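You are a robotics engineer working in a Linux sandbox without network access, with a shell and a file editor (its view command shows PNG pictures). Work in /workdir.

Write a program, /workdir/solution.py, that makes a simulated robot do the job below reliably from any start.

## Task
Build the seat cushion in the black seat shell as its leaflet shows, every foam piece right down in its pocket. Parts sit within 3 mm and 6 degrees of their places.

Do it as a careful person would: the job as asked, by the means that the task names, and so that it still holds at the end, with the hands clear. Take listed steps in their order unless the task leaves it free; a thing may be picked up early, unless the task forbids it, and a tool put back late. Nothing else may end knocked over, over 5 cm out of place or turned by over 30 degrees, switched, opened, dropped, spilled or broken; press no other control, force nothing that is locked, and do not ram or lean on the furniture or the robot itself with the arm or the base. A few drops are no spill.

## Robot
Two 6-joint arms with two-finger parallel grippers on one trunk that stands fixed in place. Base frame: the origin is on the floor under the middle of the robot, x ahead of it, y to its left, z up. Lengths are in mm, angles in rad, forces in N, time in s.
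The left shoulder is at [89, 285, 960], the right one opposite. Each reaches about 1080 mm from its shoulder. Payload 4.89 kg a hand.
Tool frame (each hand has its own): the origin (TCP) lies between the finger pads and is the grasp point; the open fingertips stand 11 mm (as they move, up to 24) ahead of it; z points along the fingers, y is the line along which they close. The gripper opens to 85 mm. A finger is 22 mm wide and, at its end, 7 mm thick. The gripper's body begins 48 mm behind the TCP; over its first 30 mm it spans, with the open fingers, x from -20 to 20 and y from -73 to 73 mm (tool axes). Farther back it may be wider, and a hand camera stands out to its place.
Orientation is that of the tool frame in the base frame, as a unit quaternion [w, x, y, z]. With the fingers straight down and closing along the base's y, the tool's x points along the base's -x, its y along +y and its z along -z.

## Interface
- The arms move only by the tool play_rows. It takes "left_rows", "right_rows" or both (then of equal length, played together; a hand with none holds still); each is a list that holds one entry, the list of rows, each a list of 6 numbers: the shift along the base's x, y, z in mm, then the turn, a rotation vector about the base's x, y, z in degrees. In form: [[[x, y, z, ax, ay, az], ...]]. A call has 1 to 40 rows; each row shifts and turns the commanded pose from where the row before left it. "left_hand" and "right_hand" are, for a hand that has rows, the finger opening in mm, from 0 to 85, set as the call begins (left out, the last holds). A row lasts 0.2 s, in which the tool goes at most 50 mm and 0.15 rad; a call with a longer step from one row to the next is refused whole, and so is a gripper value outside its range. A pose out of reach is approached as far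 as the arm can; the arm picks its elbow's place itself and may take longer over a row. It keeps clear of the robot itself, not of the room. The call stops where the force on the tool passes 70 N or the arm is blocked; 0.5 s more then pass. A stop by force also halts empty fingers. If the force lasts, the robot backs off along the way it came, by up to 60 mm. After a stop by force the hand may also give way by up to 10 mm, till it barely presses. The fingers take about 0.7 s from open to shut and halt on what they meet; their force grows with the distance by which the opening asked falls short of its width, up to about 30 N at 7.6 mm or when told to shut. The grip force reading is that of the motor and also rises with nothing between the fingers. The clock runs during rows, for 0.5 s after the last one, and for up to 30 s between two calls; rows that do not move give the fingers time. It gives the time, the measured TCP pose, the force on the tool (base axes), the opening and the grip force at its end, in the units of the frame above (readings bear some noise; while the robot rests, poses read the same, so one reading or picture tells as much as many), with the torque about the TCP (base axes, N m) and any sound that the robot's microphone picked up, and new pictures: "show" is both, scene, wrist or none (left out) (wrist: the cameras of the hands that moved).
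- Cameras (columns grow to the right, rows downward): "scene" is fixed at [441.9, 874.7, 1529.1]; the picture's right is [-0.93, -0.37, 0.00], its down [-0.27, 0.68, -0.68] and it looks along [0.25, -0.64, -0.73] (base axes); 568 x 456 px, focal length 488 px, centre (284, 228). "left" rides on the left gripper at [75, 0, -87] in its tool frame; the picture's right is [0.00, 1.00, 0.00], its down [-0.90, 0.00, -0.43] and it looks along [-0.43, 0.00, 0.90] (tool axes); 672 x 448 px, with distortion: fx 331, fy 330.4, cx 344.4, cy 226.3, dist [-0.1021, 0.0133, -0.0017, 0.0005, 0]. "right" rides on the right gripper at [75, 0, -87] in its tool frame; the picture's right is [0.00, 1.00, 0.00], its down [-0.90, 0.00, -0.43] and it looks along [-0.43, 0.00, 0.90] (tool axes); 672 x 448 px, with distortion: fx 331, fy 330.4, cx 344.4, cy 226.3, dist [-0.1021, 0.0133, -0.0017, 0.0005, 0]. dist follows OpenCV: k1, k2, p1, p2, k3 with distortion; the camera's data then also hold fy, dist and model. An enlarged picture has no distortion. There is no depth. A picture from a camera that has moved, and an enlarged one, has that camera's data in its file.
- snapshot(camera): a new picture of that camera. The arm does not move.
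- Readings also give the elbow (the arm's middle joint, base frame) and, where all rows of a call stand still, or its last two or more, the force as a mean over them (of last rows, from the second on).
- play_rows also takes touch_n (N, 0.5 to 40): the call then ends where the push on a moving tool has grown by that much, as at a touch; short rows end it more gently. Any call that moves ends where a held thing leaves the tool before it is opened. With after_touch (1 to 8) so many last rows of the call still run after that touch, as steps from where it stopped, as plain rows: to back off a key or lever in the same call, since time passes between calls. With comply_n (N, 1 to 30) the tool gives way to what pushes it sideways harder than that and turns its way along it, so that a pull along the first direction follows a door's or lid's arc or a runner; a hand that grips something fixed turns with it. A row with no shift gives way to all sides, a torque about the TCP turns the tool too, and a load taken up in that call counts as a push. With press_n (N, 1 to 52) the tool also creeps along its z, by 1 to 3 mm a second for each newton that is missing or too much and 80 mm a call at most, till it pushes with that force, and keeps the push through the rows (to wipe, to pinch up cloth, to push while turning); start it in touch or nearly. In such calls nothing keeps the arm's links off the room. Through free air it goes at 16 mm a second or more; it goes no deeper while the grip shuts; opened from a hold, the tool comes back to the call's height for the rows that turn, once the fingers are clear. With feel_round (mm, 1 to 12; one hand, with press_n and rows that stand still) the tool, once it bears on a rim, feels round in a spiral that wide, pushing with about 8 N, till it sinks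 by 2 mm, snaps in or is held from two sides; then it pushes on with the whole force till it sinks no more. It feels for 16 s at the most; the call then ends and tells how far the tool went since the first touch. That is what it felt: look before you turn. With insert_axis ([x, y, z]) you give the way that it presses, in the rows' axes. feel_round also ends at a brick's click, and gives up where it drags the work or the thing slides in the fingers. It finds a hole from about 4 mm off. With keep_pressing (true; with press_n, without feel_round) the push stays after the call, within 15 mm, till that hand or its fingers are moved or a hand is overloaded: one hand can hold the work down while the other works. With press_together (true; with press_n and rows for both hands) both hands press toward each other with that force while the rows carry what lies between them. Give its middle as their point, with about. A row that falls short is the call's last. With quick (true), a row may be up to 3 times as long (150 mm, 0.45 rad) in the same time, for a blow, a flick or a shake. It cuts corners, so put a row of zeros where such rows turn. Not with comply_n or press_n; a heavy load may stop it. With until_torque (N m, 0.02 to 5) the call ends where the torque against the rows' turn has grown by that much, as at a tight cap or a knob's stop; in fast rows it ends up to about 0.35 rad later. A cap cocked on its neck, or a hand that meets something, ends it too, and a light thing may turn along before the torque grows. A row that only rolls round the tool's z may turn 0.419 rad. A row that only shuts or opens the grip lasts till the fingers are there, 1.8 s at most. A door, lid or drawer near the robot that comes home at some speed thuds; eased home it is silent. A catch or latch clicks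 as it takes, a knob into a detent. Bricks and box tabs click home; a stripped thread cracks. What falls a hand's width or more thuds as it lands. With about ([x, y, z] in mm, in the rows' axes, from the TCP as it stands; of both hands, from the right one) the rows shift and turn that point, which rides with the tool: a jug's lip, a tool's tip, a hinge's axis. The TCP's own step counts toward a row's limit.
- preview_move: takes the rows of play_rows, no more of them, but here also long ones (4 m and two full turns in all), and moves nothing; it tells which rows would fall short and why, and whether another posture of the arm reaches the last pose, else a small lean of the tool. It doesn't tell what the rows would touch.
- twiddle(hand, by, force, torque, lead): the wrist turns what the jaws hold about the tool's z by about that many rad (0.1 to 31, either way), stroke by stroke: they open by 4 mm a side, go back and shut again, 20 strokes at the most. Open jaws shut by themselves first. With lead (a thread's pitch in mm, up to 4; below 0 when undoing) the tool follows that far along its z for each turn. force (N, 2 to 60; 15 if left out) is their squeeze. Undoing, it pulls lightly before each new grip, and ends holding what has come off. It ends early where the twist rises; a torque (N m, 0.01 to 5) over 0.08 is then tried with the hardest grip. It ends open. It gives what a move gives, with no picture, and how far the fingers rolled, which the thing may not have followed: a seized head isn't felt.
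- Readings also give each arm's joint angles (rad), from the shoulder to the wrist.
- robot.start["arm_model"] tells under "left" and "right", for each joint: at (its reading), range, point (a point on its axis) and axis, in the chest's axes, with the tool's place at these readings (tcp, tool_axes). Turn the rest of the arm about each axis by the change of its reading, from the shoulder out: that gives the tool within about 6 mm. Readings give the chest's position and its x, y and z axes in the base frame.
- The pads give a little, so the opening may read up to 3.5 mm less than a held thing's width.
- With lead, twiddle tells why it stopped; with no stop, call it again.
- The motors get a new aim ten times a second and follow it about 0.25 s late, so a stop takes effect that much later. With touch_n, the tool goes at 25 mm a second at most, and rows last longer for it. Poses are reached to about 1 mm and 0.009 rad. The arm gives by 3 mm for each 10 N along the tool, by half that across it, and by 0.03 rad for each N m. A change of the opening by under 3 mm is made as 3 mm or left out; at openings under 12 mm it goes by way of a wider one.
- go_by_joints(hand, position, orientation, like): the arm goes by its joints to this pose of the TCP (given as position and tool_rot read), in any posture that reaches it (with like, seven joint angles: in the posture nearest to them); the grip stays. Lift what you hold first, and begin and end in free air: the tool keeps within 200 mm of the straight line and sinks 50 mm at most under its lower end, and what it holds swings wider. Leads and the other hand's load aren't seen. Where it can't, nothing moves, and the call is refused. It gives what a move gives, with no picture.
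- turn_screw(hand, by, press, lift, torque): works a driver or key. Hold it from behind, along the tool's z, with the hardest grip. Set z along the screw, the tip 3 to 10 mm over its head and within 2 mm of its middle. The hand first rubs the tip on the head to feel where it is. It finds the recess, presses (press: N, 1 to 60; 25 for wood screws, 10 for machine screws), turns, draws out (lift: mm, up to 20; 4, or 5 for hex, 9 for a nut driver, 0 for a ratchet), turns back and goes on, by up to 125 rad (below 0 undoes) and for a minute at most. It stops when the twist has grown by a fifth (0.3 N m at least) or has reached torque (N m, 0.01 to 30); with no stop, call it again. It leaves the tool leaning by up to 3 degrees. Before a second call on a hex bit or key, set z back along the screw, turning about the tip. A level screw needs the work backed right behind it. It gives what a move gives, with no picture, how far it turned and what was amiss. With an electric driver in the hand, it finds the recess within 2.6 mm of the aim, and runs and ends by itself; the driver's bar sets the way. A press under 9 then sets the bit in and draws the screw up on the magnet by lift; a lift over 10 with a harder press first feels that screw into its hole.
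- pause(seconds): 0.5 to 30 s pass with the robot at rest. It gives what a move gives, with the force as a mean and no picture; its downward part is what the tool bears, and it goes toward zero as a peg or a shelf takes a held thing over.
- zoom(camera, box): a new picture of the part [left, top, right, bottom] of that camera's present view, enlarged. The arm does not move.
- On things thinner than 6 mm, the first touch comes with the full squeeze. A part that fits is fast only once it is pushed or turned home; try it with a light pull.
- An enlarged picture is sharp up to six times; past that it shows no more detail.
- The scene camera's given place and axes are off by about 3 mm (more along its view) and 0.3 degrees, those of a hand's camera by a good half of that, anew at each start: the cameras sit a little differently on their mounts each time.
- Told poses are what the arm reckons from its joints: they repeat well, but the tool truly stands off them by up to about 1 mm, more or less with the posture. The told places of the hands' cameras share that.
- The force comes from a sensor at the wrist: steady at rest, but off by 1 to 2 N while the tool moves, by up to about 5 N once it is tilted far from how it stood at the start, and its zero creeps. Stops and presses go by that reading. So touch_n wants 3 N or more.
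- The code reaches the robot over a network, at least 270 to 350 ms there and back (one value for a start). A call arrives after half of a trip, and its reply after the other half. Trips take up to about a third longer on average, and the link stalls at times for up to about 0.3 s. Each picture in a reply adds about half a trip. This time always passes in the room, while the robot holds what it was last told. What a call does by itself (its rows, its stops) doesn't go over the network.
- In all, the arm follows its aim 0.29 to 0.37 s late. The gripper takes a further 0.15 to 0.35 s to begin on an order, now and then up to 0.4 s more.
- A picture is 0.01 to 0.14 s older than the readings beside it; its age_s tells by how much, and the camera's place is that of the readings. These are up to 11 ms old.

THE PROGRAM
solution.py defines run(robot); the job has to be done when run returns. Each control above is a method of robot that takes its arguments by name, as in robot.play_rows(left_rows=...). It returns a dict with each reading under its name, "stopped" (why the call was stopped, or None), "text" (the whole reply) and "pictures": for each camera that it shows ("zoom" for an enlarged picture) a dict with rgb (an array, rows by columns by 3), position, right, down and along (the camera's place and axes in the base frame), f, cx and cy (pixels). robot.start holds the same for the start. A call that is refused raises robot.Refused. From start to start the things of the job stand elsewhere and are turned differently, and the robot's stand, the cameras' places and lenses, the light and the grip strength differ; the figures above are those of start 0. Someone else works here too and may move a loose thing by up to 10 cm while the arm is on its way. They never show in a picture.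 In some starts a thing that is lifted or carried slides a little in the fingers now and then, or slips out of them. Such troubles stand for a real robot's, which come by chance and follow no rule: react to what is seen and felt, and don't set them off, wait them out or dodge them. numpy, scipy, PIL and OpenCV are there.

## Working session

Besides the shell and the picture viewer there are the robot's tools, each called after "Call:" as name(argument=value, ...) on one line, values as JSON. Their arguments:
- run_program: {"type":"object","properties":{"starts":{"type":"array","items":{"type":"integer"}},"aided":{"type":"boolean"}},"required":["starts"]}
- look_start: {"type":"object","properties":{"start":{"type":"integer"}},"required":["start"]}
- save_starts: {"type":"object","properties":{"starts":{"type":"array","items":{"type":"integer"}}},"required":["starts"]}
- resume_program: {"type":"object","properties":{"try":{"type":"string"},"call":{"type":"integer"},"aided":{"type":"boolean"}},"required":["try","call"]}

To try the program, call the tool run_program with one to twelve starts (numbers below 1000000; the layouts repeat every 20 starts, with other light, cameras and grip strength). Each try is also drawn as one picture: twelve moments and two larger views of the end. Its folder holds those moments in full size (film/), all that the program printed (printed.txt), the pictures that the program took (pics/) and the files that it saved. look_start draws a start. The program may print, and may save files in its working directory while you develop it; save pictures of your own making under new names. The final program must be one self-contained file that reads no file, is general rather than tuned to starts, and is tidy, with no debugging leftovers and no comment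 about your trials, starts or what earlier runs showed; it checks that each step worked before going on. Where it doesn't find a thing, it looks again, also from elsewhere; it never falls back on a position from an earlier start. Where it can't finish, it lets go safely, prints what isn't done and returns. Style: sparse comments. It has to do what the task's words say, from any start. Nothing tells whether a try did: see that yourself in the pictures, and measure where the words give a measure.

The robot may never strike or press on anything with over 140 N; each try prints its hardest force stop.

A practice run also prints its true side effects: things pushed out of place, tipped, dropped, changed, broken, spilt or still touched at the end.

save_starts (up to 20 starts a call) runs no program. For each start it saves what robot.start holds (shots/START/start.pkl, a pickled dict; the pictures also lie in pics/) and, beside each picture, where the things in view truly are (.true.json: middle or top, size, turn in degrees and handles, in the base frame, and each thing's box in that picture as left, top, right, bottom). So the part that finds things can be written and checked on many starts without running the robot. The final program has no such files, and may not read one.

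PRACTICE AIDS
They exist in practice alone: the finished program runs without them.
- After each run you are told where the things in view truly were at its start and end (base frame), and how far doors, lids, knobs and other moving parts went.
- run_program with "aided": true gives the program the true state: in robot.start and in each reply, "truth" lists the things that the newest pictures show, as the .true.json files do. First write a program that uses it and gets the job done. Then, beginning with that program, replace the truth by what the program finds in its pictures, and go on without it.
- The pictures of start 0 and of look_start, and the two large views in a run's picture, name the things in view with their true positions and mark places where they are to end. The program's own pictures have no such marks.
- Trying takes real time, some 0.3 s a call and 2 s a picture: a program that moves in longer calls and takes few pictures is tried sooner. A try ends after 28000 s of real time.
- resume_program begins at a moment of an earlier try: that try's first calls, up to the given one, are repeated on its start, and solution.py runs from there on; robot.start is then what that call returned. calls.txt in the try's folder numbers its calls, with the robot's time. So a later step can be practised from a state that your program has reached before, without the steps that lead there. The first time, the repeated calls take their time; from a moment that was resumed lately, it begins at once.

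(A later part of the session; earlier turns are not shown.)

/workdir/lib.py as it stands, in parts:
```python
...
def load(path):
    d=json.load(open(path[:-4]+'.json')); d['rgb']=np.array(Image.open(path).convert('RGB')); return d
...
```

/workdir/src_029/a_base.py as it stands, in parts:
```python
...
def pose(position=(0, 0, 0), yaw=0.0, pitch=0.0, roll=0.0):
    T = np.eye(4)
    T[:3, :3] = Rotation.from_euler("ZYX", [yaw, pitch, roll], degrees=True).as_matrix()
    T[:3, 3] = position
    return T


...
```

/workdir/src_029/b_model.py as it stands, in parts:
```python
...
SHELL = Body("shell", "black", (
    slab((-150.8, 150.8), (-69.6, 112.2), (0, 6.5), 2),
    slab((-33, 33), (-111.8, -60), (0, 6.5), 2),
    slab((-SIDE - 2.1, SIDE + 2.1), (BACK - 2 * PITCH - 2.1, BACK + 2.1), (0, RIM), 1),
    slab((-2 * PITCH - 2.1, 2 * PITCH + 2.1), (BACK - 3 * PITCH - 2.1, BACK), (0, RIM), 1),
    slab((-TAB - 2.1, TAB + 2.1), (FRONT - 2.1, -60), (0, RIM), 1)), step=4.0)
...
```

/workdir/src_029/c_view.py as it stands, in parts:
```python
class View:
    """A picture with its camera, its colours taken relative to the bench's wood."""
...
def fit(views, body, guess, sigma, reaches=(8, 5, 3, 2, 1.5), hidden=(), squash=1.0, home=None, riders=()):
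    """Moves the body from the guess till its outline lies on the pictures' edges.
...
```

View /workdir/runs/030_start400/film.png

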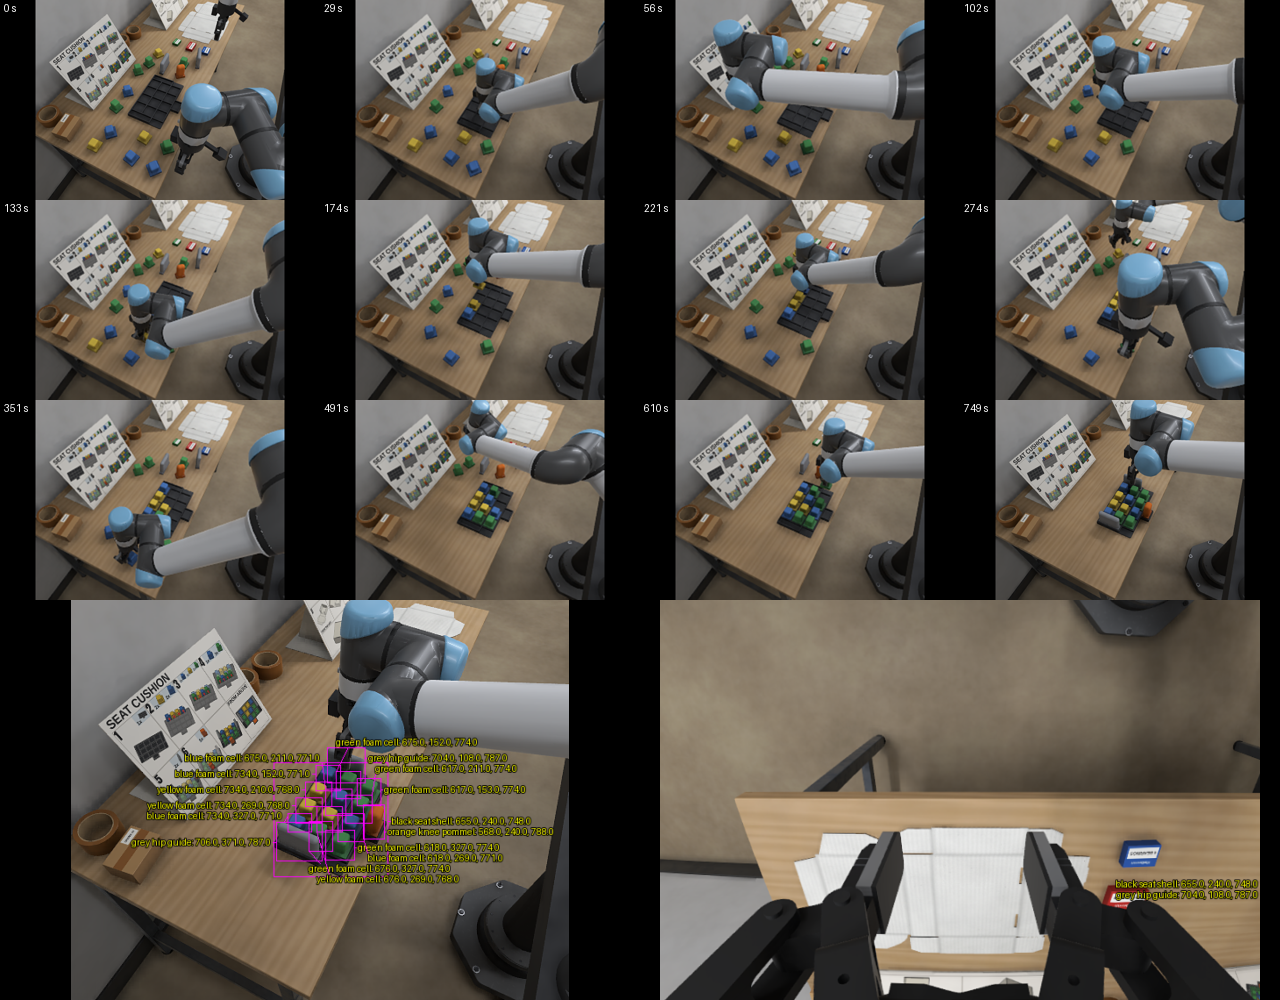

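```bash
cd /workdir; ls runs/030_start400 runs/030_start400/film; head -c 600 runs/030_start400/printed.txt; head -24 runs/030_start400/calls.txt | cut -c1-160; ls runs/030_start400/pics | head -30
```

```text
runs/030_start400:
calls.txt
film
film.png
pics
printed.txt
solution.py

runs/030_start400/film:
00_0s.png
01_29s.png
02_56s.png
03_102s.png
04_133s.png
05_174s.png
06_221s.png
07_274s.png
08_351s.png
09_491s.png
10_610s.png
11_749s.png
1 4.5 s play_rows
2 7.7 s play_rows
3 10.2 s play_rows
4 11.9 s play_rows
5 15.4 s play_rows
6 17.2 s play_rows
7 19.1 s play_rows
8 21.0 s play_rows
9 23.0 s play_rows
10 24.9 s play_rows
11 29.1 s play_rows
12 30.9 s play_rows
13 32.6 s play_rows
14 34.8 s play_rows
15 39.1 s play_rows
16 44.1 s play_rows
17 50.2 s play_rows
18 52.4 s play_rows
19 56.3 s play_rows
20 60.4 s play_rows
21 64.9 s play_rows
22 69.6 s play_rows
23 73.5 s play_rows
24 77.0 s play_rows
000_left.json
000_left.png
000_right.json
000_right.png
000_scene.json
000_scene.png
002_left.json
002_left.png
010_left.json
010_left.png
018_left.json
018_left.png
021_right.json
021_right.png
025_left.json
025_left.png
026_left.json
026_left.png
028_left.json
028_left.png
031_right.json
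031_right.png
032_right.json
032_right.png
034_right.json
034_right.png
037_left.json
037_left.png
040_left.json
040_left.png
```

```bash
cd /workdir; cat > tq.py <<'EOF'
from lib import *
for n in ('000_scene','002_left','010_left','018_left','021_right'):
    v=View(load(f'runs/030_start400/pics/{n}.png'))
    out=[]
    for g in ((720,219),(655,240)):
        r=fit([v],SHELL,pose((*g,740),-90),(10,10,5,.2,.2,4),reaches=(12,8,5,3,2,1.5)); out.append((r.T[:3,3].round(),round(r.share,2)))
    print(n,v.eye.round(),out)
EOF
python tq.py; python - <<'EOF'
from PIL import Image
ims=[Image.open(f'/workdir/runs/030_start400/{p}.png').convert('RGB').resize((504,336)) for p in ('pics/002_left','pics/010_left','pics/018_left')]
W=Image.new('RGB',(1512,336))
for i,m in enumerate(ims): W.paste(m,(504*i,0))
W.save('/workdir/view/s400.png')
EOF
```

```text
000_scene [ 444.  798. 1605.] [(array([722., 218., 744.]), 0.95), (array([655., 218., 742.]), 0.17)]
002_left [ 626.  219. 1056.] [(array([722., 218., 738.]), 0.96), (array([655., 240., 740.]), 0.0)]
010_left [ 627.  216. 1055.] [(array([720., 219., 740.]), 0.0), (array([657., 239., 738.]), 0.99)]
018_left [ 562.  240. 1055.] [(array([720., 219., 740.]), 0.0), (array([656., 239., 739.]), 0.94)]
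021_right [ 552.  215. 1058.] [(array([718., 221., 744.]), 0.0), (array([655., 238., 740.]), 0.98)]
```

View /workdir/view/s400.png

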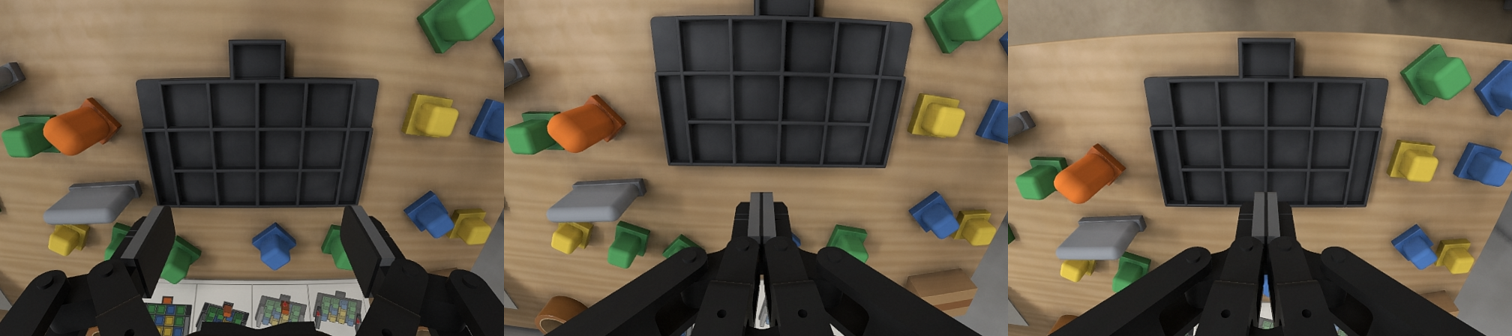

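Call:
run_program(starts=[412,413,414,415,416,417,418,419,423,427,429,440])

```text
start 412: the program ran to its end; ended at 634 s after 235 calls; force stops 0; side effects: none; picture: runs/031_start412/film.png
truly, at the start (base frame, mm): black seat shell middle [589.0, 223.0, 748.0], turned -89.0 degrees; green foam cell middle [507.0, 461.0, 768.0], turned 113.0 degrees; blue foam cell middle [715.0, 603.0, 765.0], turned 109.0 degrees; green foam cell middle [752.0, 2.0, 768.0], turned 25.0 degrees; green foam cell middle [755.0, 406.0, 768.0], turned -149.0 degrees; green foam cell middle [683.0, -95.0, 768.0], turned -94.0 degrees; yellow foam cell middle [592.0, 418.0, 762.0], turned -92.0 degrees; blue foam cell middle [595.0, 510.0, 765.0], turned 43.0 degrees; green foam cell middle [789.0, 212.0, 768.0], turned 175.0 degrees; blue foam cell middle [505.0, 567.0, 765.0], turned -78.0 degrees; yellow foam cell middle [773.0, 92.0, 762.0], turned 9.0 degrees; yellow foam cell middle [664.0, 423.0, 762.0], turned -86.0 degrees; blue foam cell middle [816.0, 505.0, 765.0], turned 132.0 degrees; grey hip guide middle [613.0, 5.0, 781.0], turned -110.0 degrees; grey hip guide middle [521.0, -136.0, 781.0], turned 99.0 degrees; orange knee pommel middle [775.0, -112.0, 782.0], turned -162.0 degrees
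truly, at the end (base frame, mm): black seat shell middle [589.0, 223.0, 748.0], turned -89.0 degrees; green foam cell middle [552.0, 193.0, 774.0], turned 91.0 degrees; blue foam cell middle [551.0, 251.0, 771.0], turned 91.0 degrees; green foam cell middle [611.0, 136.0, 774.0], turned 1.0 degrees; green foam cell middle [554.0, 135.0, 774.0], turned -179.0 degrees; green foam cell middle [550.0, 310.0, 774.0], turned -89.0 degrees; yellow foam cell middle [668.0, 195.0, 768.0], turned -89.0 degrees; blue foam cell middle [669.0, 137.0, 771.0], turned 1.0 degrees; green foam cell middle [608.0, 311.0, 774.0], turned -179.0 degrees; blue foam cell middle [666.0, 311.0, 771.0], turned -89.0 degrees; yellow foam cell middle [609.0, 252.0, 768.0], turned 1.0 degrees; yellow foam cell middle [667.0, 253.0, 768.0], turned -89.0 degrees; blue foam cell middle [610.0, 195.0, 771.0], turned 91.0 degrees; grey hip guide middle [636.0, 354.0, 787.0], turned -89.0 degrees; grey hip guide middle [642.0, 93.0, 787.0], turned 91.0 degrees; orange knee pommel middle [501.0, 221.0, 788.0], turned 91.0 degrees

start 413: the program ran to its end; ended at 661 s after 234 calls; force stops 0; side effects: none; picture: runs/031_start413/film.png
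truly, at the start (base frame, mm): black seat shell middle [535.0, 208.0, 748.0], turned 167.0 degrees; green foam cell middle [410.0, 449.0, 768.0], turned -128.0 degrees; blue foam cell middle [694.0, 556.0, 765.0], turned -143.0 degrees; green foam cell middle [408.0, -160.0, 768.0], turned -77.0 degrees; green foam cell middle [511.0, 553.0, 768.0], turned -131.0 degrees; green foam cell middle [526.0, -9.0, 768.0], turned -73.0 degrees; yellow foam cell middle [506.0, 452.0, 762.0], turned -96.0 degrees; blue foam cell middle [640.0, 417.0, 765.0], turned -20.0 degrees; green foam cell middle [802.0, -66.0, 768.0], turned -108.0 degrees; blue foam cell middle [398.0, 555.0, 765.0], turned 131.0 degrees; yellow foam cell middle [502.0, -154.0, 762.0], turned 132.0 degrees; yellow foam cell middle [606.0, 497.0, 762.0], turned -88.0 degrees; blue foam cell middle [599.0, 596.0, 765.0], turned -21.0 degrees; grey hip guide middle [425.0, -72.0, 781.0], turned -88.0 degrees; grey hip guide middle [609.0, -162.0, 781.0], turned -91.0 degrees; orange knee pommel middle [676.0, -91.0, 782.0], turned -80.0 degrees
truly, at the end (base frame, mm): black seat shell middle [535.0, 208.0, 748.0], turned 167.0 degrees; green foam cell middle [446.0, 207.0, 774.0], turned -103.0 degrees; blue foam cell middle [503.0, 194.0, 771.0], turned 167.0 degrees; green foam cell middle [629.0, 225.0, 774.0], turned -103.0 degrees; green foam cell middle [515.0, 250.0, 774.0], turned -102.0 degrees; green foam cell middle [616.0, 168.0, 774.0], turned -103.0 degrees; yellow foam cell middle [490.0, 137.0, 768.0], turned -103.0 degrees; blue foam cell middle [602.0, 111.0, 771.0], turned -13.0 degrees; green foam cell middle [459.0, 263.0, 774.0], turned 167.0 degrees; blue foam cell middle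 [571.0, 238.0, 771.0], turned 77.0 degrees; yellow foam cell middle [559.0, 181.0, 768.0], turned 167.0 degrees; yellow foam cell middle [546.0, 124.0, 768.0], turned -102.0 degrees; blue foam cell middle [433.0, 150.0, 771.0], turned -13.0 degrees; grey hip guide middle [652.0, 130.0, 787.0], turned -13.0 degrees; grey hip guide middle [396.0, 188.0, 787.0], turned -13.0 degrees; orange knee pommel middle [555.0, 293.0, 788.0], turned 167.0 degrees

start 414: the program ran to its end; ended at 2749 s after 1064 calls; force stops 0; side effects: none; picture: runs/031_start414/film.png
truly, at the start (base frame, mm): black seat shell middle [629.0, 210.0, 748.0], turned -90.0 degrees; green foam cell middle [560.0, 471.0, 768.0], turned 94.0 degrees; blue foam cell middle [802.0, 344.0, 765.0], turned -20.0 degrees; green foam cell middle [505.0, 16.0, 768.0], turned 91.0 degrees; green foam cell middle [844.0, 591.0, 768.0], turned 87.0 degrees; green foam cell middle [490.0, -162.0, 768.0], turned -171.0 degrees; yellow foam cell middle [698.0, 416.0, 762.0], turned -36.0 degrees; blue foam cell middle [633.0, 599.0, 765.0], turned -75.0 degrees; green foam cell middle [732.0, -138.0, 768.0], turned 68.0 degrees; blue foam cell middle [500.0, 589.0, 765.0], turned -162.0 degrees; yellow foam cell middle [703.0, 0.0, 762.0], turned 54.0 degrees; yellow foam cell middle [796.0, 483.0, 762.0], turned 109.0 degrees; blue foam cell middle [714.0, 561.0, 765.0], turned -163.0 degrees; grey hip guide middle [824.0, 3.0, 781.0], turned -27.0 degrees; grey hip guide middle [615.0, -83.0, 781.0], turned -70.0 degrees; orange knee pommel middle [814.0, -126.0, 782.0], turned 40.0 degrees
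truly, at the end (base frame, mm): black seat shell middle [536.0, 241.0, 748.0], turned -90.0 degrees; green foam cell middle [557.0, 154.0, 774.0], turned 90.0 degrees; blue foam cell middle [499.0, 154.0, 771.0], turned 0.0 degrees; green foam cell middle [615.0, 153.0, 774.0], turned 90.0 degrees; green foam cell middle [615.0, 269.0, 774.0], turned 90.0 degrees; yellow foam cell middle [557.0, 211.0, 768.0], turned 0.0 degrees; blue foam cell middle [615.0, 212.0, 771.0], turned -90.0 degrees; yellow foam cell middle [499.0, 212.0, 768.0], turned 90.0 degrees; grey hip guide middle [824.0, 3.0, 781.0], turned -27.0 degrees; grey hip guide middle [587.0, -61.0, 781.0], turned -90.0 degrees; orange knee pommel middle [814.0, -126.0, 782.0], turned 40.0 degrees; red brake shoe carton middle [635.0, -260.0, 749.0], turned -92.0 degrees; blue bearing carton middle [535.0, -260.0, 749.0], turned -89.0 degrees; white spares box right side middle [512.0, -538.0, 741.0], turned to 0.0 degrees (shut 90.0, open 0.0); green valve carton middle [735.0, -260.0, 749.0], turned -95.0 degrees; white spares box right back ear middle [512.0, -646.0, 741.0], turned to 0.0 degrees (shut 90.0, open 0.0)
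truly, parts that move: white spares box right side turns from 90 (shut) to 0 (open) degrees: 0 at the start, 0 to 0 on the way, 0 at the end; white spares box right back ear turns from 90 (shut) to 0 (open) degrees: 0 at the start, 0 to 0 on the way, 0 at the end
A blue cell has left the fingers; looking for it.
A green cell has left the fingers; looking for it.
A hip guide has left the fingers; looking for it.
A hip guide has left the fingers; looking for it.
A hip guide has left the fingers; looking for it.
Not done: a hip guide couldn't be put in its pocket. Not in their pockets: hip guide, hip guide, knee pommel.

start 415: the program ran to its end; ended at 640 s after 242 calls; force stops 0; side effects: none; picture: runs/031_start415/film.png
truly, at the start (base frame, mm): black seat shell middle [629.0, 160.0, 748.0], turned -90.0 degrees; green foam cell middle [608.0, 422.0, 768.0], turned 110.0 degrees; blue foam cell middle [567.0, 543.0, 765.0], turned 115.0 degrees; green foam cell middle [463.0, -199.0, 768.0], turned 10.0 degrees; green foam cell middle [508.0, 378.0, 768.0], turned -22.0 degrees; green foam cell middle [591.0, -102.0, 768.0], turned -96.0 degrees; yellow foam cell middle [710.0, 524.0, 762.0], turned 150.0 degrees; blue foam cell middle [815.0, 288.0, 765.0], turned 172.0 degrees; green foam cell middle [685.0, -62.0, 768.0], turned -169.0 degrees; blue foam cell middle [488.0, 531.0, 765.0], turned -96.0 degrees; yellow foam cell middle [811.0, 2.0, 762.0], turned 17.0 degrees; yellow foam cell middle [472.0, 174.0, 762.0], turned -173.0 degrees; blue foam cell middle [730.0, 417.0, 765.0], turned -65.0 degrees; grey hip guide middle [804.0, -146.0, 781.0], turned -26.0 degrees; grey hip guide middle [623.0, -209.0, 781.0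], turned 90.0 degrees; orange knee pommel middle [810.0, 109.0, 782.0], turned -90.0 degrees
truly, at the end (base frame, mm): black seat shell middle [629.0, 160.0, 748.0], turned -90.0 degrees; green foam cell middle [592.0, 247.0, 774.0], turned 90.0 degrees; blue foam cell middle [650.0, 131.0, 771.0], turned 90.0 degrees; green foam cell middle [592.0, 73.0, 774.0], turned 0.0 degrees; green foam cell middle [592.0, 131.0, 774.0], turned 0.0 degrees; green foam cell middle [650.0, 73.0, 774.0], turned -90.0 degrees; yellow foam cell middle [650.0, 189.0, 768.0], turned -180.0 degrees; blue foam cell middle [708.0, 247.0, 771.0], turned -180.0 degrees; green foam cell middle [650.0, 247.0, 774.0], turned 180.0 degrees; blue foam cell middle [592.0, 189.0, 771.0], turned -90.0 degrees; yellow foam cell middle [708.0, 131.0, 768.0], turned 0.0 degrees; yellow foam cell middle [708.0, 189.0, 768.0], turned 180.0 degrees; blue foam cell middle [708.0, 73.0, 771.0], turned 0.0 degrees; grey hip guide middle [679.0, 29.0, 787.0], turned -90.0 degrees; grey hip guide middle [679.0, 291.0, 787.0], turned 90.0 degrees; orange knee pommel middle [541.0, 160.0, 788.0], turned 90.0 degrees
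A blue cell has left the fingers; looking for it.

start 416: the program ran to its end; ended at 742 s after 264 calls; force stops 0; side effects: none; picture: runs/031_start416/film.png
truly, at the start (base frame, mm): black seat shell middle [438.0, 136.0, 748.0], turned -97.0 degrees; green foam cell middle [446.0, 372.0, 768.0], turned -85.0 degrees; blue foam cell middle [688.0, 472.0, 765.0], turned -162.0 degrees; green foam cell middle [395.0, -129.0, 768.0], turned -37.0 degrees; green foam cell middle [524.0, 387.0, 768.0], turned -169.0 degrees; green foam cell middle [366.0, -226.0, 768.0], turned 106.0 degrees; yellow foam cell middle [644.0, 173.0, 762.0], turned 117.0 degrees; blue foam cell middle [358.0, 491.0, 765.0], turned 132.0 degrees; green foam cell middle [622.0, 69.0, 768.0], turned 105.0 degrees; blue foam cell middle [461.0, 494.0, 765.0], turned -170.0 degrees; yellow foam cell middle [483.0, -230.0, 762.0], turned -136.0 degrees; yellow foam cell middle [649.0, 335.0, 762.0], turned 166.0 degrees; blue foam cell middle [566.0, 495.0, 765.0], turned 174.0 degrees; grey hip guide middle [548.0, -121.0, 781.0], turned 33.0 degrees; grey hip guide middle [631.0, -47.0, 781.0], turned -8.0 degrees; orange knee pommel middle [643.0, -269.0, 782.0], turned 0.0 degrees
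truly, at the end (base frame, mm): black seat shell middle [438.0, 136.0, 748.0], turned -97.0 degrees; green foam cell middle [449.0, 47.0, 774.0], turned -97.0 degrees; blue foam cell middle [456.0, 105.0, 771.0], turned 173.0 degrees; green foam cell middle [469.0, 220.0, 774.0], turned -7.0 degrees; green foam cell middle [398.0, 111.0, 774.0], turned 173.0 degrees; green foam cell middle [412.0, 226.0, 774.0], turned 83.0 degrees; yellow foam cell middle [520.0, 155.0, 768.0], turned 83.0 degrees; blue foam cell middle [405.0, 169.0, 771.0], turned 84.0 degrees; green foam cell middle [391.0, 54.0, 774.0], turned 173.0 degrees; blue foam cell middle [527.0, 213.0, 771.0], turned 173.0 degrees; yellow foam cell middle [463.0, 163.0, 768.0], turned 173.0 degrees; yellow foam cell middle [514.0, 98.0, 768.0], turned 173.0 degrees; blue foam cell middle [507.0, 40.0, 771.0], turned 173.0 degrees; grey hip guide middle [503.0, 260.0, 787.0], turned 83.0 degrees; grey hip guide middle [472.0, 0.0, 787.0], turned -96.0 degrees; orange knee pommel middle [351.0, 146.0, 788.0], turned -96.0 degrees
A yellow cell has left the fingers; looking for it.
A knee pommel has left the fingers; looking for it.

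start 417: the program ran to its end; ended at 620 s after 230 calls; force stops 0; side effects: none; picture: runs/031_start417/film.png
truly, at the start (base frame, mm): black seat shell middle [629.0, 260.0, 748.0], turned -90.0 degrees; green foam cell middle [465.0, 405.0, 768.0], turned -170.0 degrees; blue foam cell middle [653.0, 519.0, 765.0], turned 91.0 degrees; green foam cell middle [695.0, 48.0, 768.0], turned -71.0 degrees; green foam cell middle [530.0, 625.0, 768.0], turned 18.0 degrees; green foam cell middle [813.0, 287.0, 768.0], turned -160.0 degrees; yellow foam cell middle [786.0, 461.0, 762.0], turned -158.0 degrees; blue foam cell middle [689.0, 635.0, 765.0], turned -24.0 degrees; green foam cell middle [685.0, -42.0, 768.0], turned 94.0 degrees; blue foam cell middle [550.0, 527.0, 765.0], turned -162.0 degrees; yellow foam cell middle [606.0, 59.0, 762.0], turned -115.0 degrees; yellow foam cell middle [823.0, 376.0, 762.0], turned -15.0 degrees; blue foam cell middle [815.0, 589.0, 765.0], turned 22.0 degrees; grey hip guide middle [601.0, -83.0, 781.0], turned -32.0 degrees; grey hip guide middle [805.0, -129.0, 781.0], turned 96.0 degrees; orange knee pommel middle [494.0, -30.0, 782.0], turned -49.0 degrees
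truly, at the end (base frame, mm): black seat shell middle [629.0, 260.0, 748.0], turned -90.0 degrees; green foam cell middle [592.0, 231.0, 774.0], turned 180.0 degrees; blue foam cell middle [708.0, 347.0, 771.0], turned 90.0 degrees; green foam cell middle [650.0, 173.0, 774.0], turned -90.0 degrees; green foam cell middle [592.0, 173.0, 774.0], turned 0.0 degrees; green foam cell middle [650.0, 347.0, 774.0], turned 180.0 degrees; yellow foam cell middle [708.0, 231.0, 768.0], turned 180.0 degrees; blue foam cell middle [592.0, 289.0, 771.0], turned 0.0 degrees; green foam cell middle [592.0, 347.0, 774.0], turned 90.0 degrees; blue foam cell middle [708.0, 173.0, 771.0], turned -180.0 degrees; yellow foam cell middle [651.0, 289.0, 768.0], turned -90.0 degrees; yellow foam cell middle [708.0, 289.0, 768.0], turned 0.0 degrees; blue foam cell middle [650.0, 231.0, 771.0], turned 0.0 degrees; grey hip guide middle [679.0, 392.0, 787.0], turned -90.0 degrees; grey hip guide middle [679.0, 129.0, 787.0], turned 90.0 degrees; orange knee pommel middle [542.0, 260.0, 788.0], turned 90.0 degrees

start 418: the program ran to its end; ended at 606 s after 229 calls; force stops 0; side effects: none; picture: runs/031_start418/film.png
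truly, at the start (base frame, mm): black seat shell middle [579.0, 260.0, 748.0], turned -90.0 degrees; green foam cell middle [770.0, 586.0, 768.0], turned 167.0 degrees; blue foam cell middle [652.0, 654.0, 765.0], turned -176.0 degrees; green foam cell middle [751.0, 150.0, 768.0], turned -132.0 degrees; green foam cell middle [648.0, 572.0, 768.0], turned 117.0 degrees; green foam cell middle [625.0, -103.0, 768.0], turned -104.0 degrees; yellow foam cell middle [748.0, 348.0, 762.0], turned 16.0 degrees; blue foam cell middle [452.0, 488.0, 765.0], turned 25.0 degrees; green foam cell middle [751.0, 240.0, 768.0], turned -28.0 degrees; blue foam cell middle [526.0, 627.0, 765.0], turned 128.0 degrees; yellow foam cell middle [498.0, -77.0, 762.0], turned -93.0 degrees; yellow foam cell middle [685.0, 462.0, 762.0], turned -69.0 degrees; blue foam cell middle [543.0, 489.0, 765.0], turned -99.0 degrees; grey hip guide middle [509.0, 27.0, 781.0], turned 98.0 degrees; grey hip guide middle [628.0, 28.0, 781.0], turned 138.0 degrees; orange knee pommel middle [729.0, -82.0, 782.0], turned 142.0 degrees
truly, at the end (base frame, mm): black seat shell middle [579.0, 260.0, 748.0], turned -90.0 degrees; green foam cell middle [542.0, 173.0, 774.0], turned -180.0 degrees; blue foam cell middle [600.0, 231.0, 771.0], turned -179.0 degrees; green foam cell middle [600.0, 173.0, 774.0], turned -90.0 degrees; green foam cell middle [542.0, 231.0, 774.0], turned 90.0 degrees; green foam cell middle [542.0, 347.0, 774.0], turned -90.0 degrees; yellow foam cell middle [658.0, 289.0, 768.0], turned 0.0 degrees; blue foam cell middle [658.0, 347.0, 771.0], turned 0.0 degrees; green foam cell middle [600.0, 347.0, 774.0], turned 0.0 degrees; blue foam cell middle [542.0, 289.0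, 771.0], turned 90.0 degrees; yellow foam cell middle [600.0, 289.0, 768.0], turned -90.0 degrees; yellow foam cell middle [658.0, 231.0, 768.0], turned -90.0 degrees; blue foam cell middle [658.0, 173.0, 771.0], turned -90.0 degrees; grey hip guide middle [629.0, 392.0, 787.0], turned 90.0 degrees; grey hip guide middle [629.0, 129.0, 787.0], turned 90.0 degrees; orange knee pommel middle [492.0, 260.0, 788.0], turned 90.0 degrees

start 419: the program ran to its end; ended at 630 s after 237 calls; force stops 0; side effects: none; picture: runs/031_start419/film.png
truly, at the start (base frame, mm): black seat shell middle [536.0, 236.0, 748.0], turned -1.0 degrees; green foam cell middle [406.0, 459.0, 768.0], turned -92.0 degrees; blue foam cell middle [445.0, 641.0, 765.0], turned 110.0 degrees; green foam cell middle [587.0, 70.0, 768.0], turned -110.0 degrees; green foam cell middle [506.0, 399.0, 768.0], turned 173.0 degrees; green foam cell middle [556.0, -9.0, 768.0], turned -82.0 degrees; yellow foam cell middle [460.0, 551.0, 762.0], turned -41.0 degrees; blue foam cell middle [578.0, 559.0, 765.0], turned -92.0 degrees; green foam cell middle [713.0, -102.0, 768.0], turned 95.0 degrees; blue foam cell middle [657.0, 460.0, 765.0], turned 171.0 degrees; yellow foam cell middle [619.0, -99.0, 762.0], turned 108.0 degrees; yellow foam cell middle [617.0, 639.0, 762.0], turned 21.0 degrees; blue foam cell middle [735.0, 571.0, 765.0], turned 73.0 degrees; grey hip guide middle [377.0, -72.0, 781.0], turned -13.0 degrees; grey hip guide middle [725.0, -19.0, 781.0], turned -67.0 degrees; orange knee pommel middle [448.0, -75.0, 782.0], turned 77.0 degrees
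truly, at the end (base frame, mm): black seat shell middle [536.0, 236.0, 748.0], turned -1.0 degrees; green foam cell middle [564.0, 199.0, 774.0], turned -92.0 degrees; blue foam cell middle [566.0, 256.0, 771.0], turned 88.0 degrees; green foam cell middle [624.0, 255.0, 774.0], turned -91.0 degrees; green foam cell middle [450.0, 260.0, 774.0], turned 179.0 degrees; green foam cell middle [448.0, 201.0, 774.0], turned -92.0 degrees; yellow foam cell middle [509.0, 316.0, 768.0], turned -1.0 degrees; blue foam cell middle [451.0, 317.0, 771.0], turned -92.0 degrees; green foam cell middle [622.0, 197.0, 774.0], turned 179.0 degrees; blue foam cell middle [625.0, 313.0, 771.0], turned 179.0 degrees; yellow foam cell middle [508.0, 258.0, 768.0], turned 89.0 degrees; yellow foam cell middle [567.0, 315.0, 768.0], turned -2.0 degrees; blue foam cell middle [506.0, 200.0, 771.0], turned 88.0 degrees; grey hip guide middle [668.0, 283.0, 787.0], turned -1.0 degrees; grey hip guide middle [407.0, 289.0, 787.0], turned -2.0 degrees; orange knee pommel middle [534.0, 149.0, 788.0], turned -1.0 degrees

start 423: the program ran to its end; ended at 752 s after 267 calls; force stops 0; side effects: none; picture: runs/031_start423/film.png
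truly, at the start (base frame, mm): black seat shell middle [729.0, 160.0, 748.0], turned -90.0 degrees; green foam cell middle [598.0, 444.0, 768.0], turned 14.0 degrees; blue foam cell middle [917.0, 285.0, 765.0], turned -33.0 degrees; green foam cell middle [933.0, 136.0, 768.0], turned -160.0 degrees; green foam cell middle [886.0, 393.0, 768.0], turned -8.0 degrees; green foam cell middle [584.0, -33.0, 768.0], turned -178.0 degrees; yellow foam cell middle [777.0, 410.0, 762.0], turned 129.0 degrees; blue foam cell middle [685.0, 400.0, 765.0], turned 143.0 degrees; green foam cell middle [1004.0, -111.0, 768.0], turned 2.0 degrees; blue foam cell middle [934.0, 508.0, 765.0], turned -118.0 degrees; yellow foam cell middle [681.0, -60.0, 762.0], turned 81.0 degrees; yellow foam cell middle [679.0, 503.0, 762.0], turned -106.0 degrees; blue foam cell middle [850.0, 545.0, 765.0], turned 79.0 degrees; grey hip guide middle [636.0, -206.0, 781.0], turned -75.0 degrees; grey hip guide middle [821.0, -59.0, 781.0], turned 58.0 degrees; orange knee pommel middle [804.0, -207.0, 782.0], turned 111.0 degrees
truly, at the end (base frame, mm): black seat shell middle [729.0, 160.0, 748.0], turned -90.0 degrees; green foam cell middle [692.0, 247.0, 774.0], turned 0.0 degrees; blue foam cell middle [808.0, 73.0, 771.0], turned 0.0 degrees; green foam cell middle [692.0, 131.0, 774.0], turned -180.0 degrees; green foam cell middle [751.0, 247.0, 774.0], turned 0.0 degrees; green foam cell middle [750.0, 73.0, 774.0], turned 180.0 degrees; yellow foam cell middle [808.0, 189.0, 768.0], turned 90.0 degrees; blue foam cell middle [808.0, 247.0, 771.0], turned -180.0 degrees; green foam cell middle [692.0, 73.0, 774.0], turned 0.0 degrees; blue foam cell middle [692.0, 189.0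, 771.0], turned -90.0 degrees; yellow foam cell middle [750.0, 189.0, 768.0], turned 90.0 degrees; yellow foam cell middle [808.0, 131.0, 768.0], turned -90.0 degrees; blue foam cell middle [750.0, 131.0, 771.0], turned 90.0 degrees; grey hip guide middle [779.0, 291.0, 787.0], turned -90.0 degrees; grey hip guide middle [779.0, 29.0, 787.0], turned 90.0 degrees; orange knee pommel middle [641.0, 160.0, 788.0], turned 90.0 degrees
A knee pommel has left the fingers; looking for it.

start 427: the program ran to its end; ended at 1107 s after 366 calls; force stops 0; side effects: none; picture: runs/031_start427/film.png
truly, at the start (base frame, mm): black seat shell middle [711.0, 183.0, 748.0], turned -173.0 degrees; green foam cell middle [602.0, 419.0, 768.0], turned -140.0 degrees; blue foam cell middle [749.0, 545.0, 765.0], turned -86.0 degrees; green foam cell middle [616.0, -18.0, 768.0], turned -103.0 degrees; green foam cell middle [845.0, 369.0, 768.0], turned -170.0 degrees; green foam cell middle [523.0, -16.0, 768.0], turned 131.0 degrees; yellow foam cell middle [719.0, 465.0, 762.0], turned 141.0 degrees; blue foam cell middle [527.0, 557.0, 765.0], turned 38.0 degrees; green foam cell middle [712.0, -36.0, 768.0], turned -61.0 degrees; blue foam cell middle [627.0, 522.0, 765.0], turned 18.0 degrees; yellow foam cell middle [749.0, -164.0, 762.0], turned -25.0 degrees; yellow foam cell middle [884.0, 553.0, 762.0], turned 125.0 degrees; blue foam cell middle [884.0, 469.0, 765.0], turned -106.0 degrees; grey hip guide middle [563.0, -90.0, 781.0], turned -90.0 degrees; grey hip guide middle [571.0, -160.0, 781.0], turned 74.0 degrees; orange knee pommel middle [838.0, -59.0, 782.0], turned -112.0 degrees
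truly, at the end (base frame, mm): black seat shell middle [711.0, 183.0, 748.0], turned -173.0 degrees; green foam cell middle [678.0, 216.0, 774.0], turned -173.0 degrees; blue foam cell middle [685.0, 159.0, 771.0], turned -83.0 degrees; green foam cell middle [620.0, 209.0, 774.0], turned -173.0 degrees; green foam cell middle [627.0, 152.0, 774.0], turned -173.0 degrees; green foam cell middle [792.0, 230.0, 774.0], turned 97.0 degrees; yellow foam cell middle [749.0, 108.0, 768.0], turned -173.0 degrees; blue foam cell middle [807.0, 115.0, 771.0], turned 7.0 degrees; green foam cell middle [800.0, 172.0, 774.0], turned -83.0 degrees; blue foam cell middle [735.0, 223.0, 771.0], turned 7.0 degrees; yellow foam cell middle [742.0, 166.0, 768.0], turned 7.0 degrees; yellow foam cell middle [691.0, 100.0, 768.0], turned 97.0 degrees; blue foam cell middle [634.0, 93.0, 771.0], turned -83.0 degrees; grey hip guide middle [847.0, 149.0, 787.0], turned -173.0 degrees; grey hip guide middle [587.0, 117.0, 787.0], turned 7.0 degrees; orange knee pommel middle [700.0, 270.0, 788.0], turned -173.0 degrees
A yellow cell has left the fingers; looking for it.
A yellow cell has left the fingers; looking for it.
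A knee pommel has left the fingers; looking for it.

start 429: the program ran to its end; ended at 628 s after 230 calls; force stops 0; side effects: none; picture: runs/031_start429/film.png
truly, at the start (base frame, mm): black seat shell middle [626.0, 177.0, 748.0], turned -89.0 degrees; green foam cell middle [491.0, 387.0, 768.0], turned 180.0 degrees; blue foam cell middle [677.0, 507.0, 765.0], turned 35.0 degrees; green foam cell middle [825.0, -82.0, 768.0], turned 36.0 degrees; green foam cell middle [508.0, 538.0, 768.0], turned -157.0 degrees; green foam cell middle [489.0, -32.0, 768.0], turned 155.0 degrees; yellow foam cell middle [466.0, 307.0, 762.0], turned 4.0 degrees; blue foam cell middle [803.0, 276.0, 765.0], turned -139.0 degrees; green foam cell middle [824.0, 138.0, 768.0], turned -69.0 degrees; blue foam cell middle [567.0, 396.0, 765.0], turned 70.0 degrees; yellow foam cell middle [606.0, -100.0, 762.0], turned -99.0 degrees; yellow foam cell middle [718.0, 416.0, 762.0], turned 119.0 degrees; blue foam cell middle [815.0, 474.0, 765.0], turned -121.0 degrees; grey hip guide middle [838.0, -219.0, 781.0], turned -54.0 degrees; grey hip guide middle [692.0, -173.0, 781.0], turned 92.0 degrees; orange knee pommel middle [720.0, -82.0, 782.0], turned 94.0 degrees
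truly, at the end (base frame, mm): black seat shell middle [626.0, 177.0, 748.0], turned -89.0 degrees; green foam cell middle [649.0, 91.0, 774.0], turned -179.0 degrees; blue foam cell middle [647.0, 149.0, 771.0], turned 1.0 degrees; green foam cell middle [590.0, 90.0, 774.0], turned 1.0 degrees; green foam cell middle [589.0, 147.0, 774.0], turned -179.0 degrees; green foam cell middle [587.0, 264.0, 774.0], turned -178.0 degrees; yellow foam cell middle [705.0, 150.0, 768.0], turned 1.0 degrees; blue foam cell middle [702.0, 266.0, 771.0], turned -179.0 degrees; green foam cell middle [644.0, 265.0, 774.0], turned -89.0 degrees; blue foam cell middle [707.0, 92.0, 771.0], turned 91.0 degrees; yellow foam cell middle [646.0, 207.0, 768.0], turned -89.0 degrees; yellow foam cell middle [704.0, 208.0, 768.0], turned 91.0 degrees; blue foam cell middle [588.0, 206.0, 771.0], turned -89.0 degrees; grey hip guide middle [678.0, 48.0, 787.0], turned -89.0 degrees; grey hip guide middle [673.0, 309.0, 787.0], turned 91.0 degrees; orange knee pommel middle [538.0, 175.0, 788.0], turned 91.0 degrees

start 440: the program ran to its end; ended at 751 s after 270 calls; force stops 0; side effects: none; picture: runs/031_start440/film.png
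truly, at the start (base frame, mm): black seat shell middle [720.0, 219.0, 748.0], turned -90.0 degrees; green foam cell middle [579.0, 442.0, 768.0], turned 43.0 degrees; blue foam cell middle [698.0, 553.0, 765.0], turned 170.0 degrees; green foam cell middle [904.0, 1.0, 768.0], turned -21.0 degrees; green foam cell middle [904.0, 358.0, 768.0], turned -102.0 degrees; green foam cell middle [716.0, -84.0, 768.0], turned 178.0 degrees; yellow foam cell middle [693.0, 443.0, 762.0], turned 85.0 degrees; blue foam cell middle [903.0, 246.0, 765.0], turned 42.0 degrees; green foam cell middle [931.0, 87.0, 768.0], turned -134.0 degrees; blue foam cell middle [591.0, 550.0, 765.0], turned -41.0 degrees; yellow foam cell middle [892.0, -100.0, 762.0], turned 150.0 degrees; yellow foam cell middle [875.0, 574.0, 762.0], turned 1.0 degrees; blue foam cell middle [848.0, 490.0, 765.0], turned -135.0 degrees; grey hip guide middle [646.0, -144.0, 781.0], turned -164.0 degrees; grey hip guide middle [807.0, -11.0, 781.0], turned -176.0 degrees; orange knee pommel middle [701.0, 6.0, 782.0], turned 41.0 degrees
truly, at the end (base frame, mm): black seat shell middle [720.0, 219.0, 748.0], turned -90.0 degrees; green foam cell middle [683.0, 306.0, 774.0], turned 1.0 degrees; blue foam cell middle [741.0, 190.0, 771.0], turned -180.0 degrees; green foam cell middle [682.0, 190.0, 774.0], turned 0.0 degrees; green foam cell middle [741.0, 306.0, 774.0], turned -90.0 degrees; green foam cell middle [741.0, 132.0, 774.0], turned 180.0 degrees; yellow foam cell middle [799.0, 248.0, 768.0], turned 90.0 degrees; blue foam cell middle [799.0, 132.0, 771.0], turned 0.0 degrees; green foam cell middle [683.0, 132.0, 774.0], turned -90.0 degrees; blue foam cell middle [798.0, 306.0,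 771.0], turned 1.0 degrees; yellow foam cell middle [741.0, 248.0, 768.0], turned 180.0 degrees; yellow foam cell middle [799.0, 190.0, 768.0], turned 0.0 degrees; blue foam cell middle [682.0, 248.0, 771.0], turned -180.0 degrees; grey hip guide middle [770.0, 87.0, 787.0], turned -90.0 degrees; grey hip guide middle [770.0, 351.0, 787.0], turned -90.0 degrees; orange knee pommel middle [633.0, 218.0, 788.0], turned -90.0 degrees
```

View /workdir/runs/031_start414/film.png

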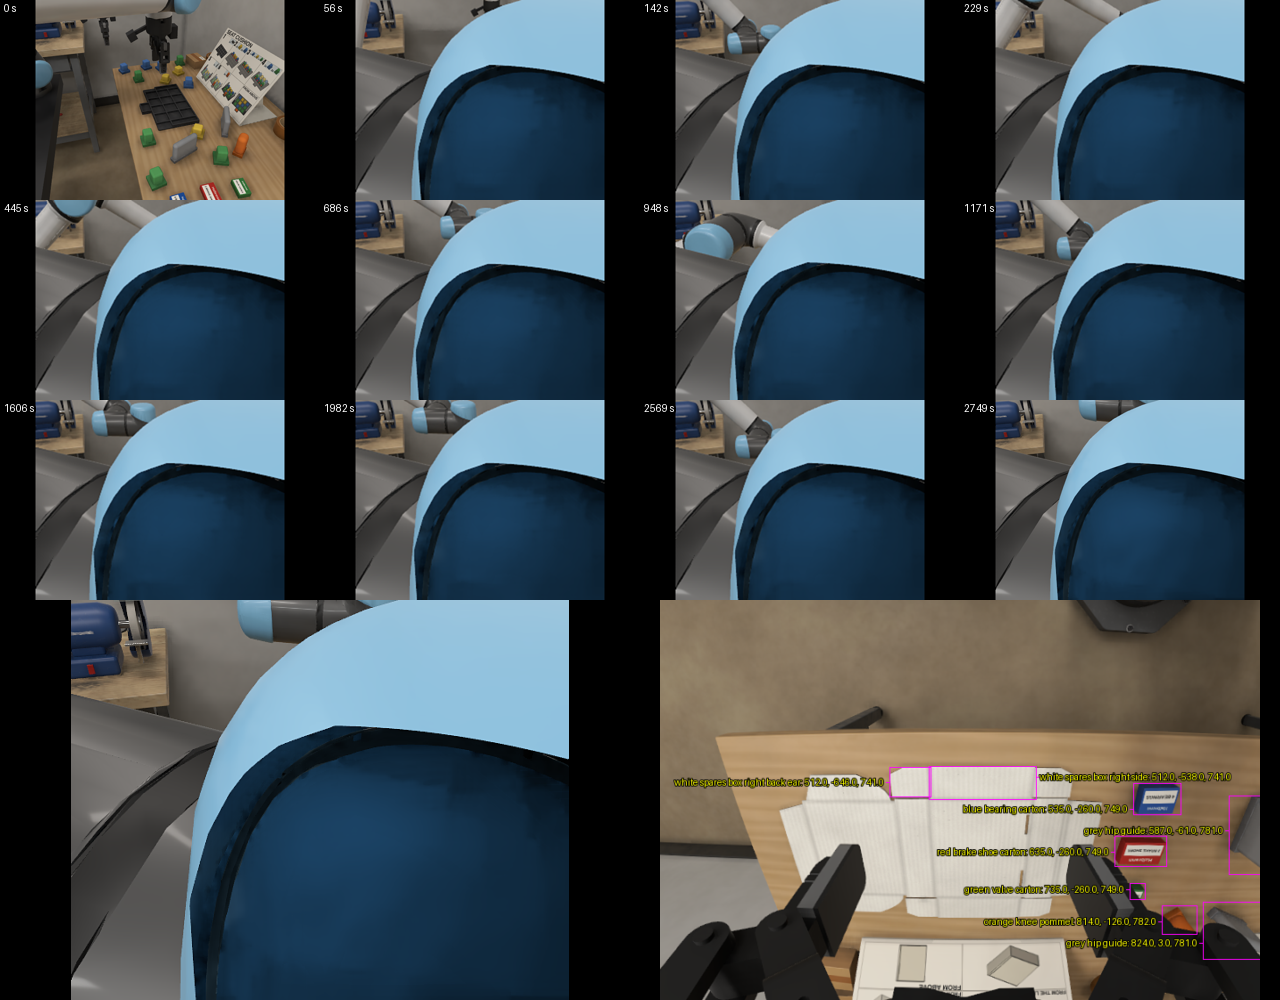

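```bash
cd /workdir; cp solution.py solution_031.py; python - <<'EOF'
import glob,json,numpy as np
T={int(l.split()[0]):float(l.split()[1]) for l in open('runs/031_start414/calls.txt')}
fs=sorted(glob.glob('runs/031_start414/pics/*.json'),key=lambda f:int(f.split('/')[-1].split('_')[0]))
out=[]
for f in fs:
    n=int(f.split('/')[-1].split('_')[0])
    if 215<n<400:
        d=json.load(open(f)); r=np.array(d['right'])
        out.append(f"{n}{f.split('_')[-1][0]} {np.round(d['position']).astype(int).tolist()} y{np.degrees(np.arctan2(-r[0],r[1])):.0f}")
print('; '.join(out)); print(len(T), max(int(f.split('/')[-1].split('_')[0]) for f in fs))
EOF
```

```text
217l [427, 326, 969] y-0; 218l [488, 464, 961] y4; 220l [489, 463, 872] y4; 225l [485, 151, 979] y0; 227l [486, 153, 894] y0; 232l [484, 153, 968] y0; 233l [640, 457, 961] y-36; 236l [640, 456, 872] y-36; 240l [485, 210, 978] y-0; 242l [487, 211, 895] y-0; 248l [485, 211, 968] y-0; 249l [431, 563, 960] y18; 251l [432, 564, 871] y18; 255l [486, 267, 979] y-0; 257l [486, 269, 896] y-1; 263l [484, 270, 969] y-0; 264l [433, 12, 961] y0; 266l [433, 12, 872] y1; 270l [485, 324, 978] y-0; 272l [487, 326, 896] y-0; 278l [487, 327, 969] y-0; 279l [769, 591, 961] y-2; 281l [771, 592, 871] y-3; 285l [543, 151, 980] y0; 288l [542, 153, 897] y0; 293l [542, 152, 970] y0; 294l [570, 208, 989] y-50; 295l [563, 578, 961] y16; 297l [564, 577, 871] y16; 301l [542, 207, 979] y0; 304l [543, 210, 898] y-0; 305l [675, 498, 981] y-0; 309l [675, 498, 963] y-0; 310l [676, 496, 961] y0; 312l [675, 496, 871] y0; 317l [542, 208, 979] y0; 319l [542, 210, 896] y0; 324l [544, 211, 969] y0; 325l [419, -177, 962] y10; 327l [419, -178, 872] y10; 331l [511, 156, 979] y2; 333l [521, 279, 1027] y0; 334l [572, 159, 1027] y0; 335l [521, 39, 1027] y0; 336l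 [451, 159, 1027] y0; 337l [593, -124, 913] y98; 342l [703, 527, 1026] y-0; 347l [702, 528, 1003] y0; 348l [581, 525, 962] y0; 350l [581, 525, 871] y0; 354l [542, 267, 980] y-0; 356l [542, 268, 897] y-0; 357l [675, 498, 980] y0; 362l [675, 498, 964] y0; 363l [675, 496, 962] y1; 365l [675, 496, 872] y1; 369l [542, 267, 979] y-0; 371l [543, 269, 896] y-0; 376l [543, 266, 969] y0; 377l [667, -113, 962] y-22; 379l [666, -114, 872] y-22; 384l [544, 325, 979] y-0; 386l [544, 326, 896] y0; 391l [545, 326, 969] y0; 392l [547, -114, 992] y20; 394l [550, -111, 902] y20; 398l [456, 107, 1010] y0
1064 1137
```

```bash
cd /workdir; python - <<'EOF'
import glob,json,numpy as np
from PIL import Image
fs=sorted(glob.glob('runs/031_start414/pics/*.json'),key=lambda f:int(f.split('/')[-1].split('_')[0]))
out=[];sel=[]
for f in fs:
    n=int(f.split('/')[-1].split('_')[0])
    if 391<n<520:
        d=json.load(open(f)); r=np.array(d['right']); sel.append(f)
        out.append(f"{n}{f.split('_')[-1][0]} {np.round(d['position']).astype(int).tolist()} y{np.degrees(np.arctan2(-r[0],r[1])):.0f}")
print('; '.join(out))
W=Image.new('RGB',(1512,1008))
for i,f in enumerate(sel[:9]): W.paste(Image.open(f[:-5]+'.png').convert('RGB').resize((504,336)),(504*(i%3),336*(i//3)))
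W.save('view/s414.png')
EOF
```

```text
392l [547, -114, 992] y20; 394l [550, -111, 902] y20; 398l [456, 107, 1010] y0; 400l [455, 110, 925] y-0; 404l [455, 108, 926] y-0; 407l [455, 109, 927] y0; 410l [457, 110, 927] y-0; 413l [453, 109, 926] y-0; 416l [456, 111, 927] y-0; 419l [676, 498, 1010] y0; 423l [676, 497, 995] y0; 425l [676, 496, 992] y0; 427l [676, 496, 902] y0; 431l [455, 108, 1011] y0; 433l [456, 110, 926] y-0; 436l [455, 109, 927] y-0; 439l [455, 109, 927] y-0; 442l [456, 110, 927] y-0; 445l [453, 109, 927] y0; 448l [455, 110, 926] y-0; 452l [695, 158, 1010] y0; 456l [695, 158, 992] y0; 457l [696, 155, 992] y1; 459l [696, 155, 902] y1; 463l [454, 107, 1010] y0; 465l [454, 109, 926] y-0; 468l [455, 110, 926] y-0; 472l [454, 109, 926] y-0; 475l [456, 109, 927] y-0; 478l [452, 110, 926] y-0; 481l [454, 111, 926] y-0; 484l [595, -22, 1010] y0; 488l [595, -22, 992] y0; 489l [598, -24, 993] y0; 491l [596, -24, 903] y0; 495l [456, 108, 1012] y-0; 497l [456, 110, 926] y-0; 501l [455, 108, 926] y-0; 504l [456, 110, 926] y-0; 507l [457, 108, 926] y0; 510l [452, 109, 926] y-0; 513l [454, 111, 925] y0; 516l [525, -61, 1010] y0
```

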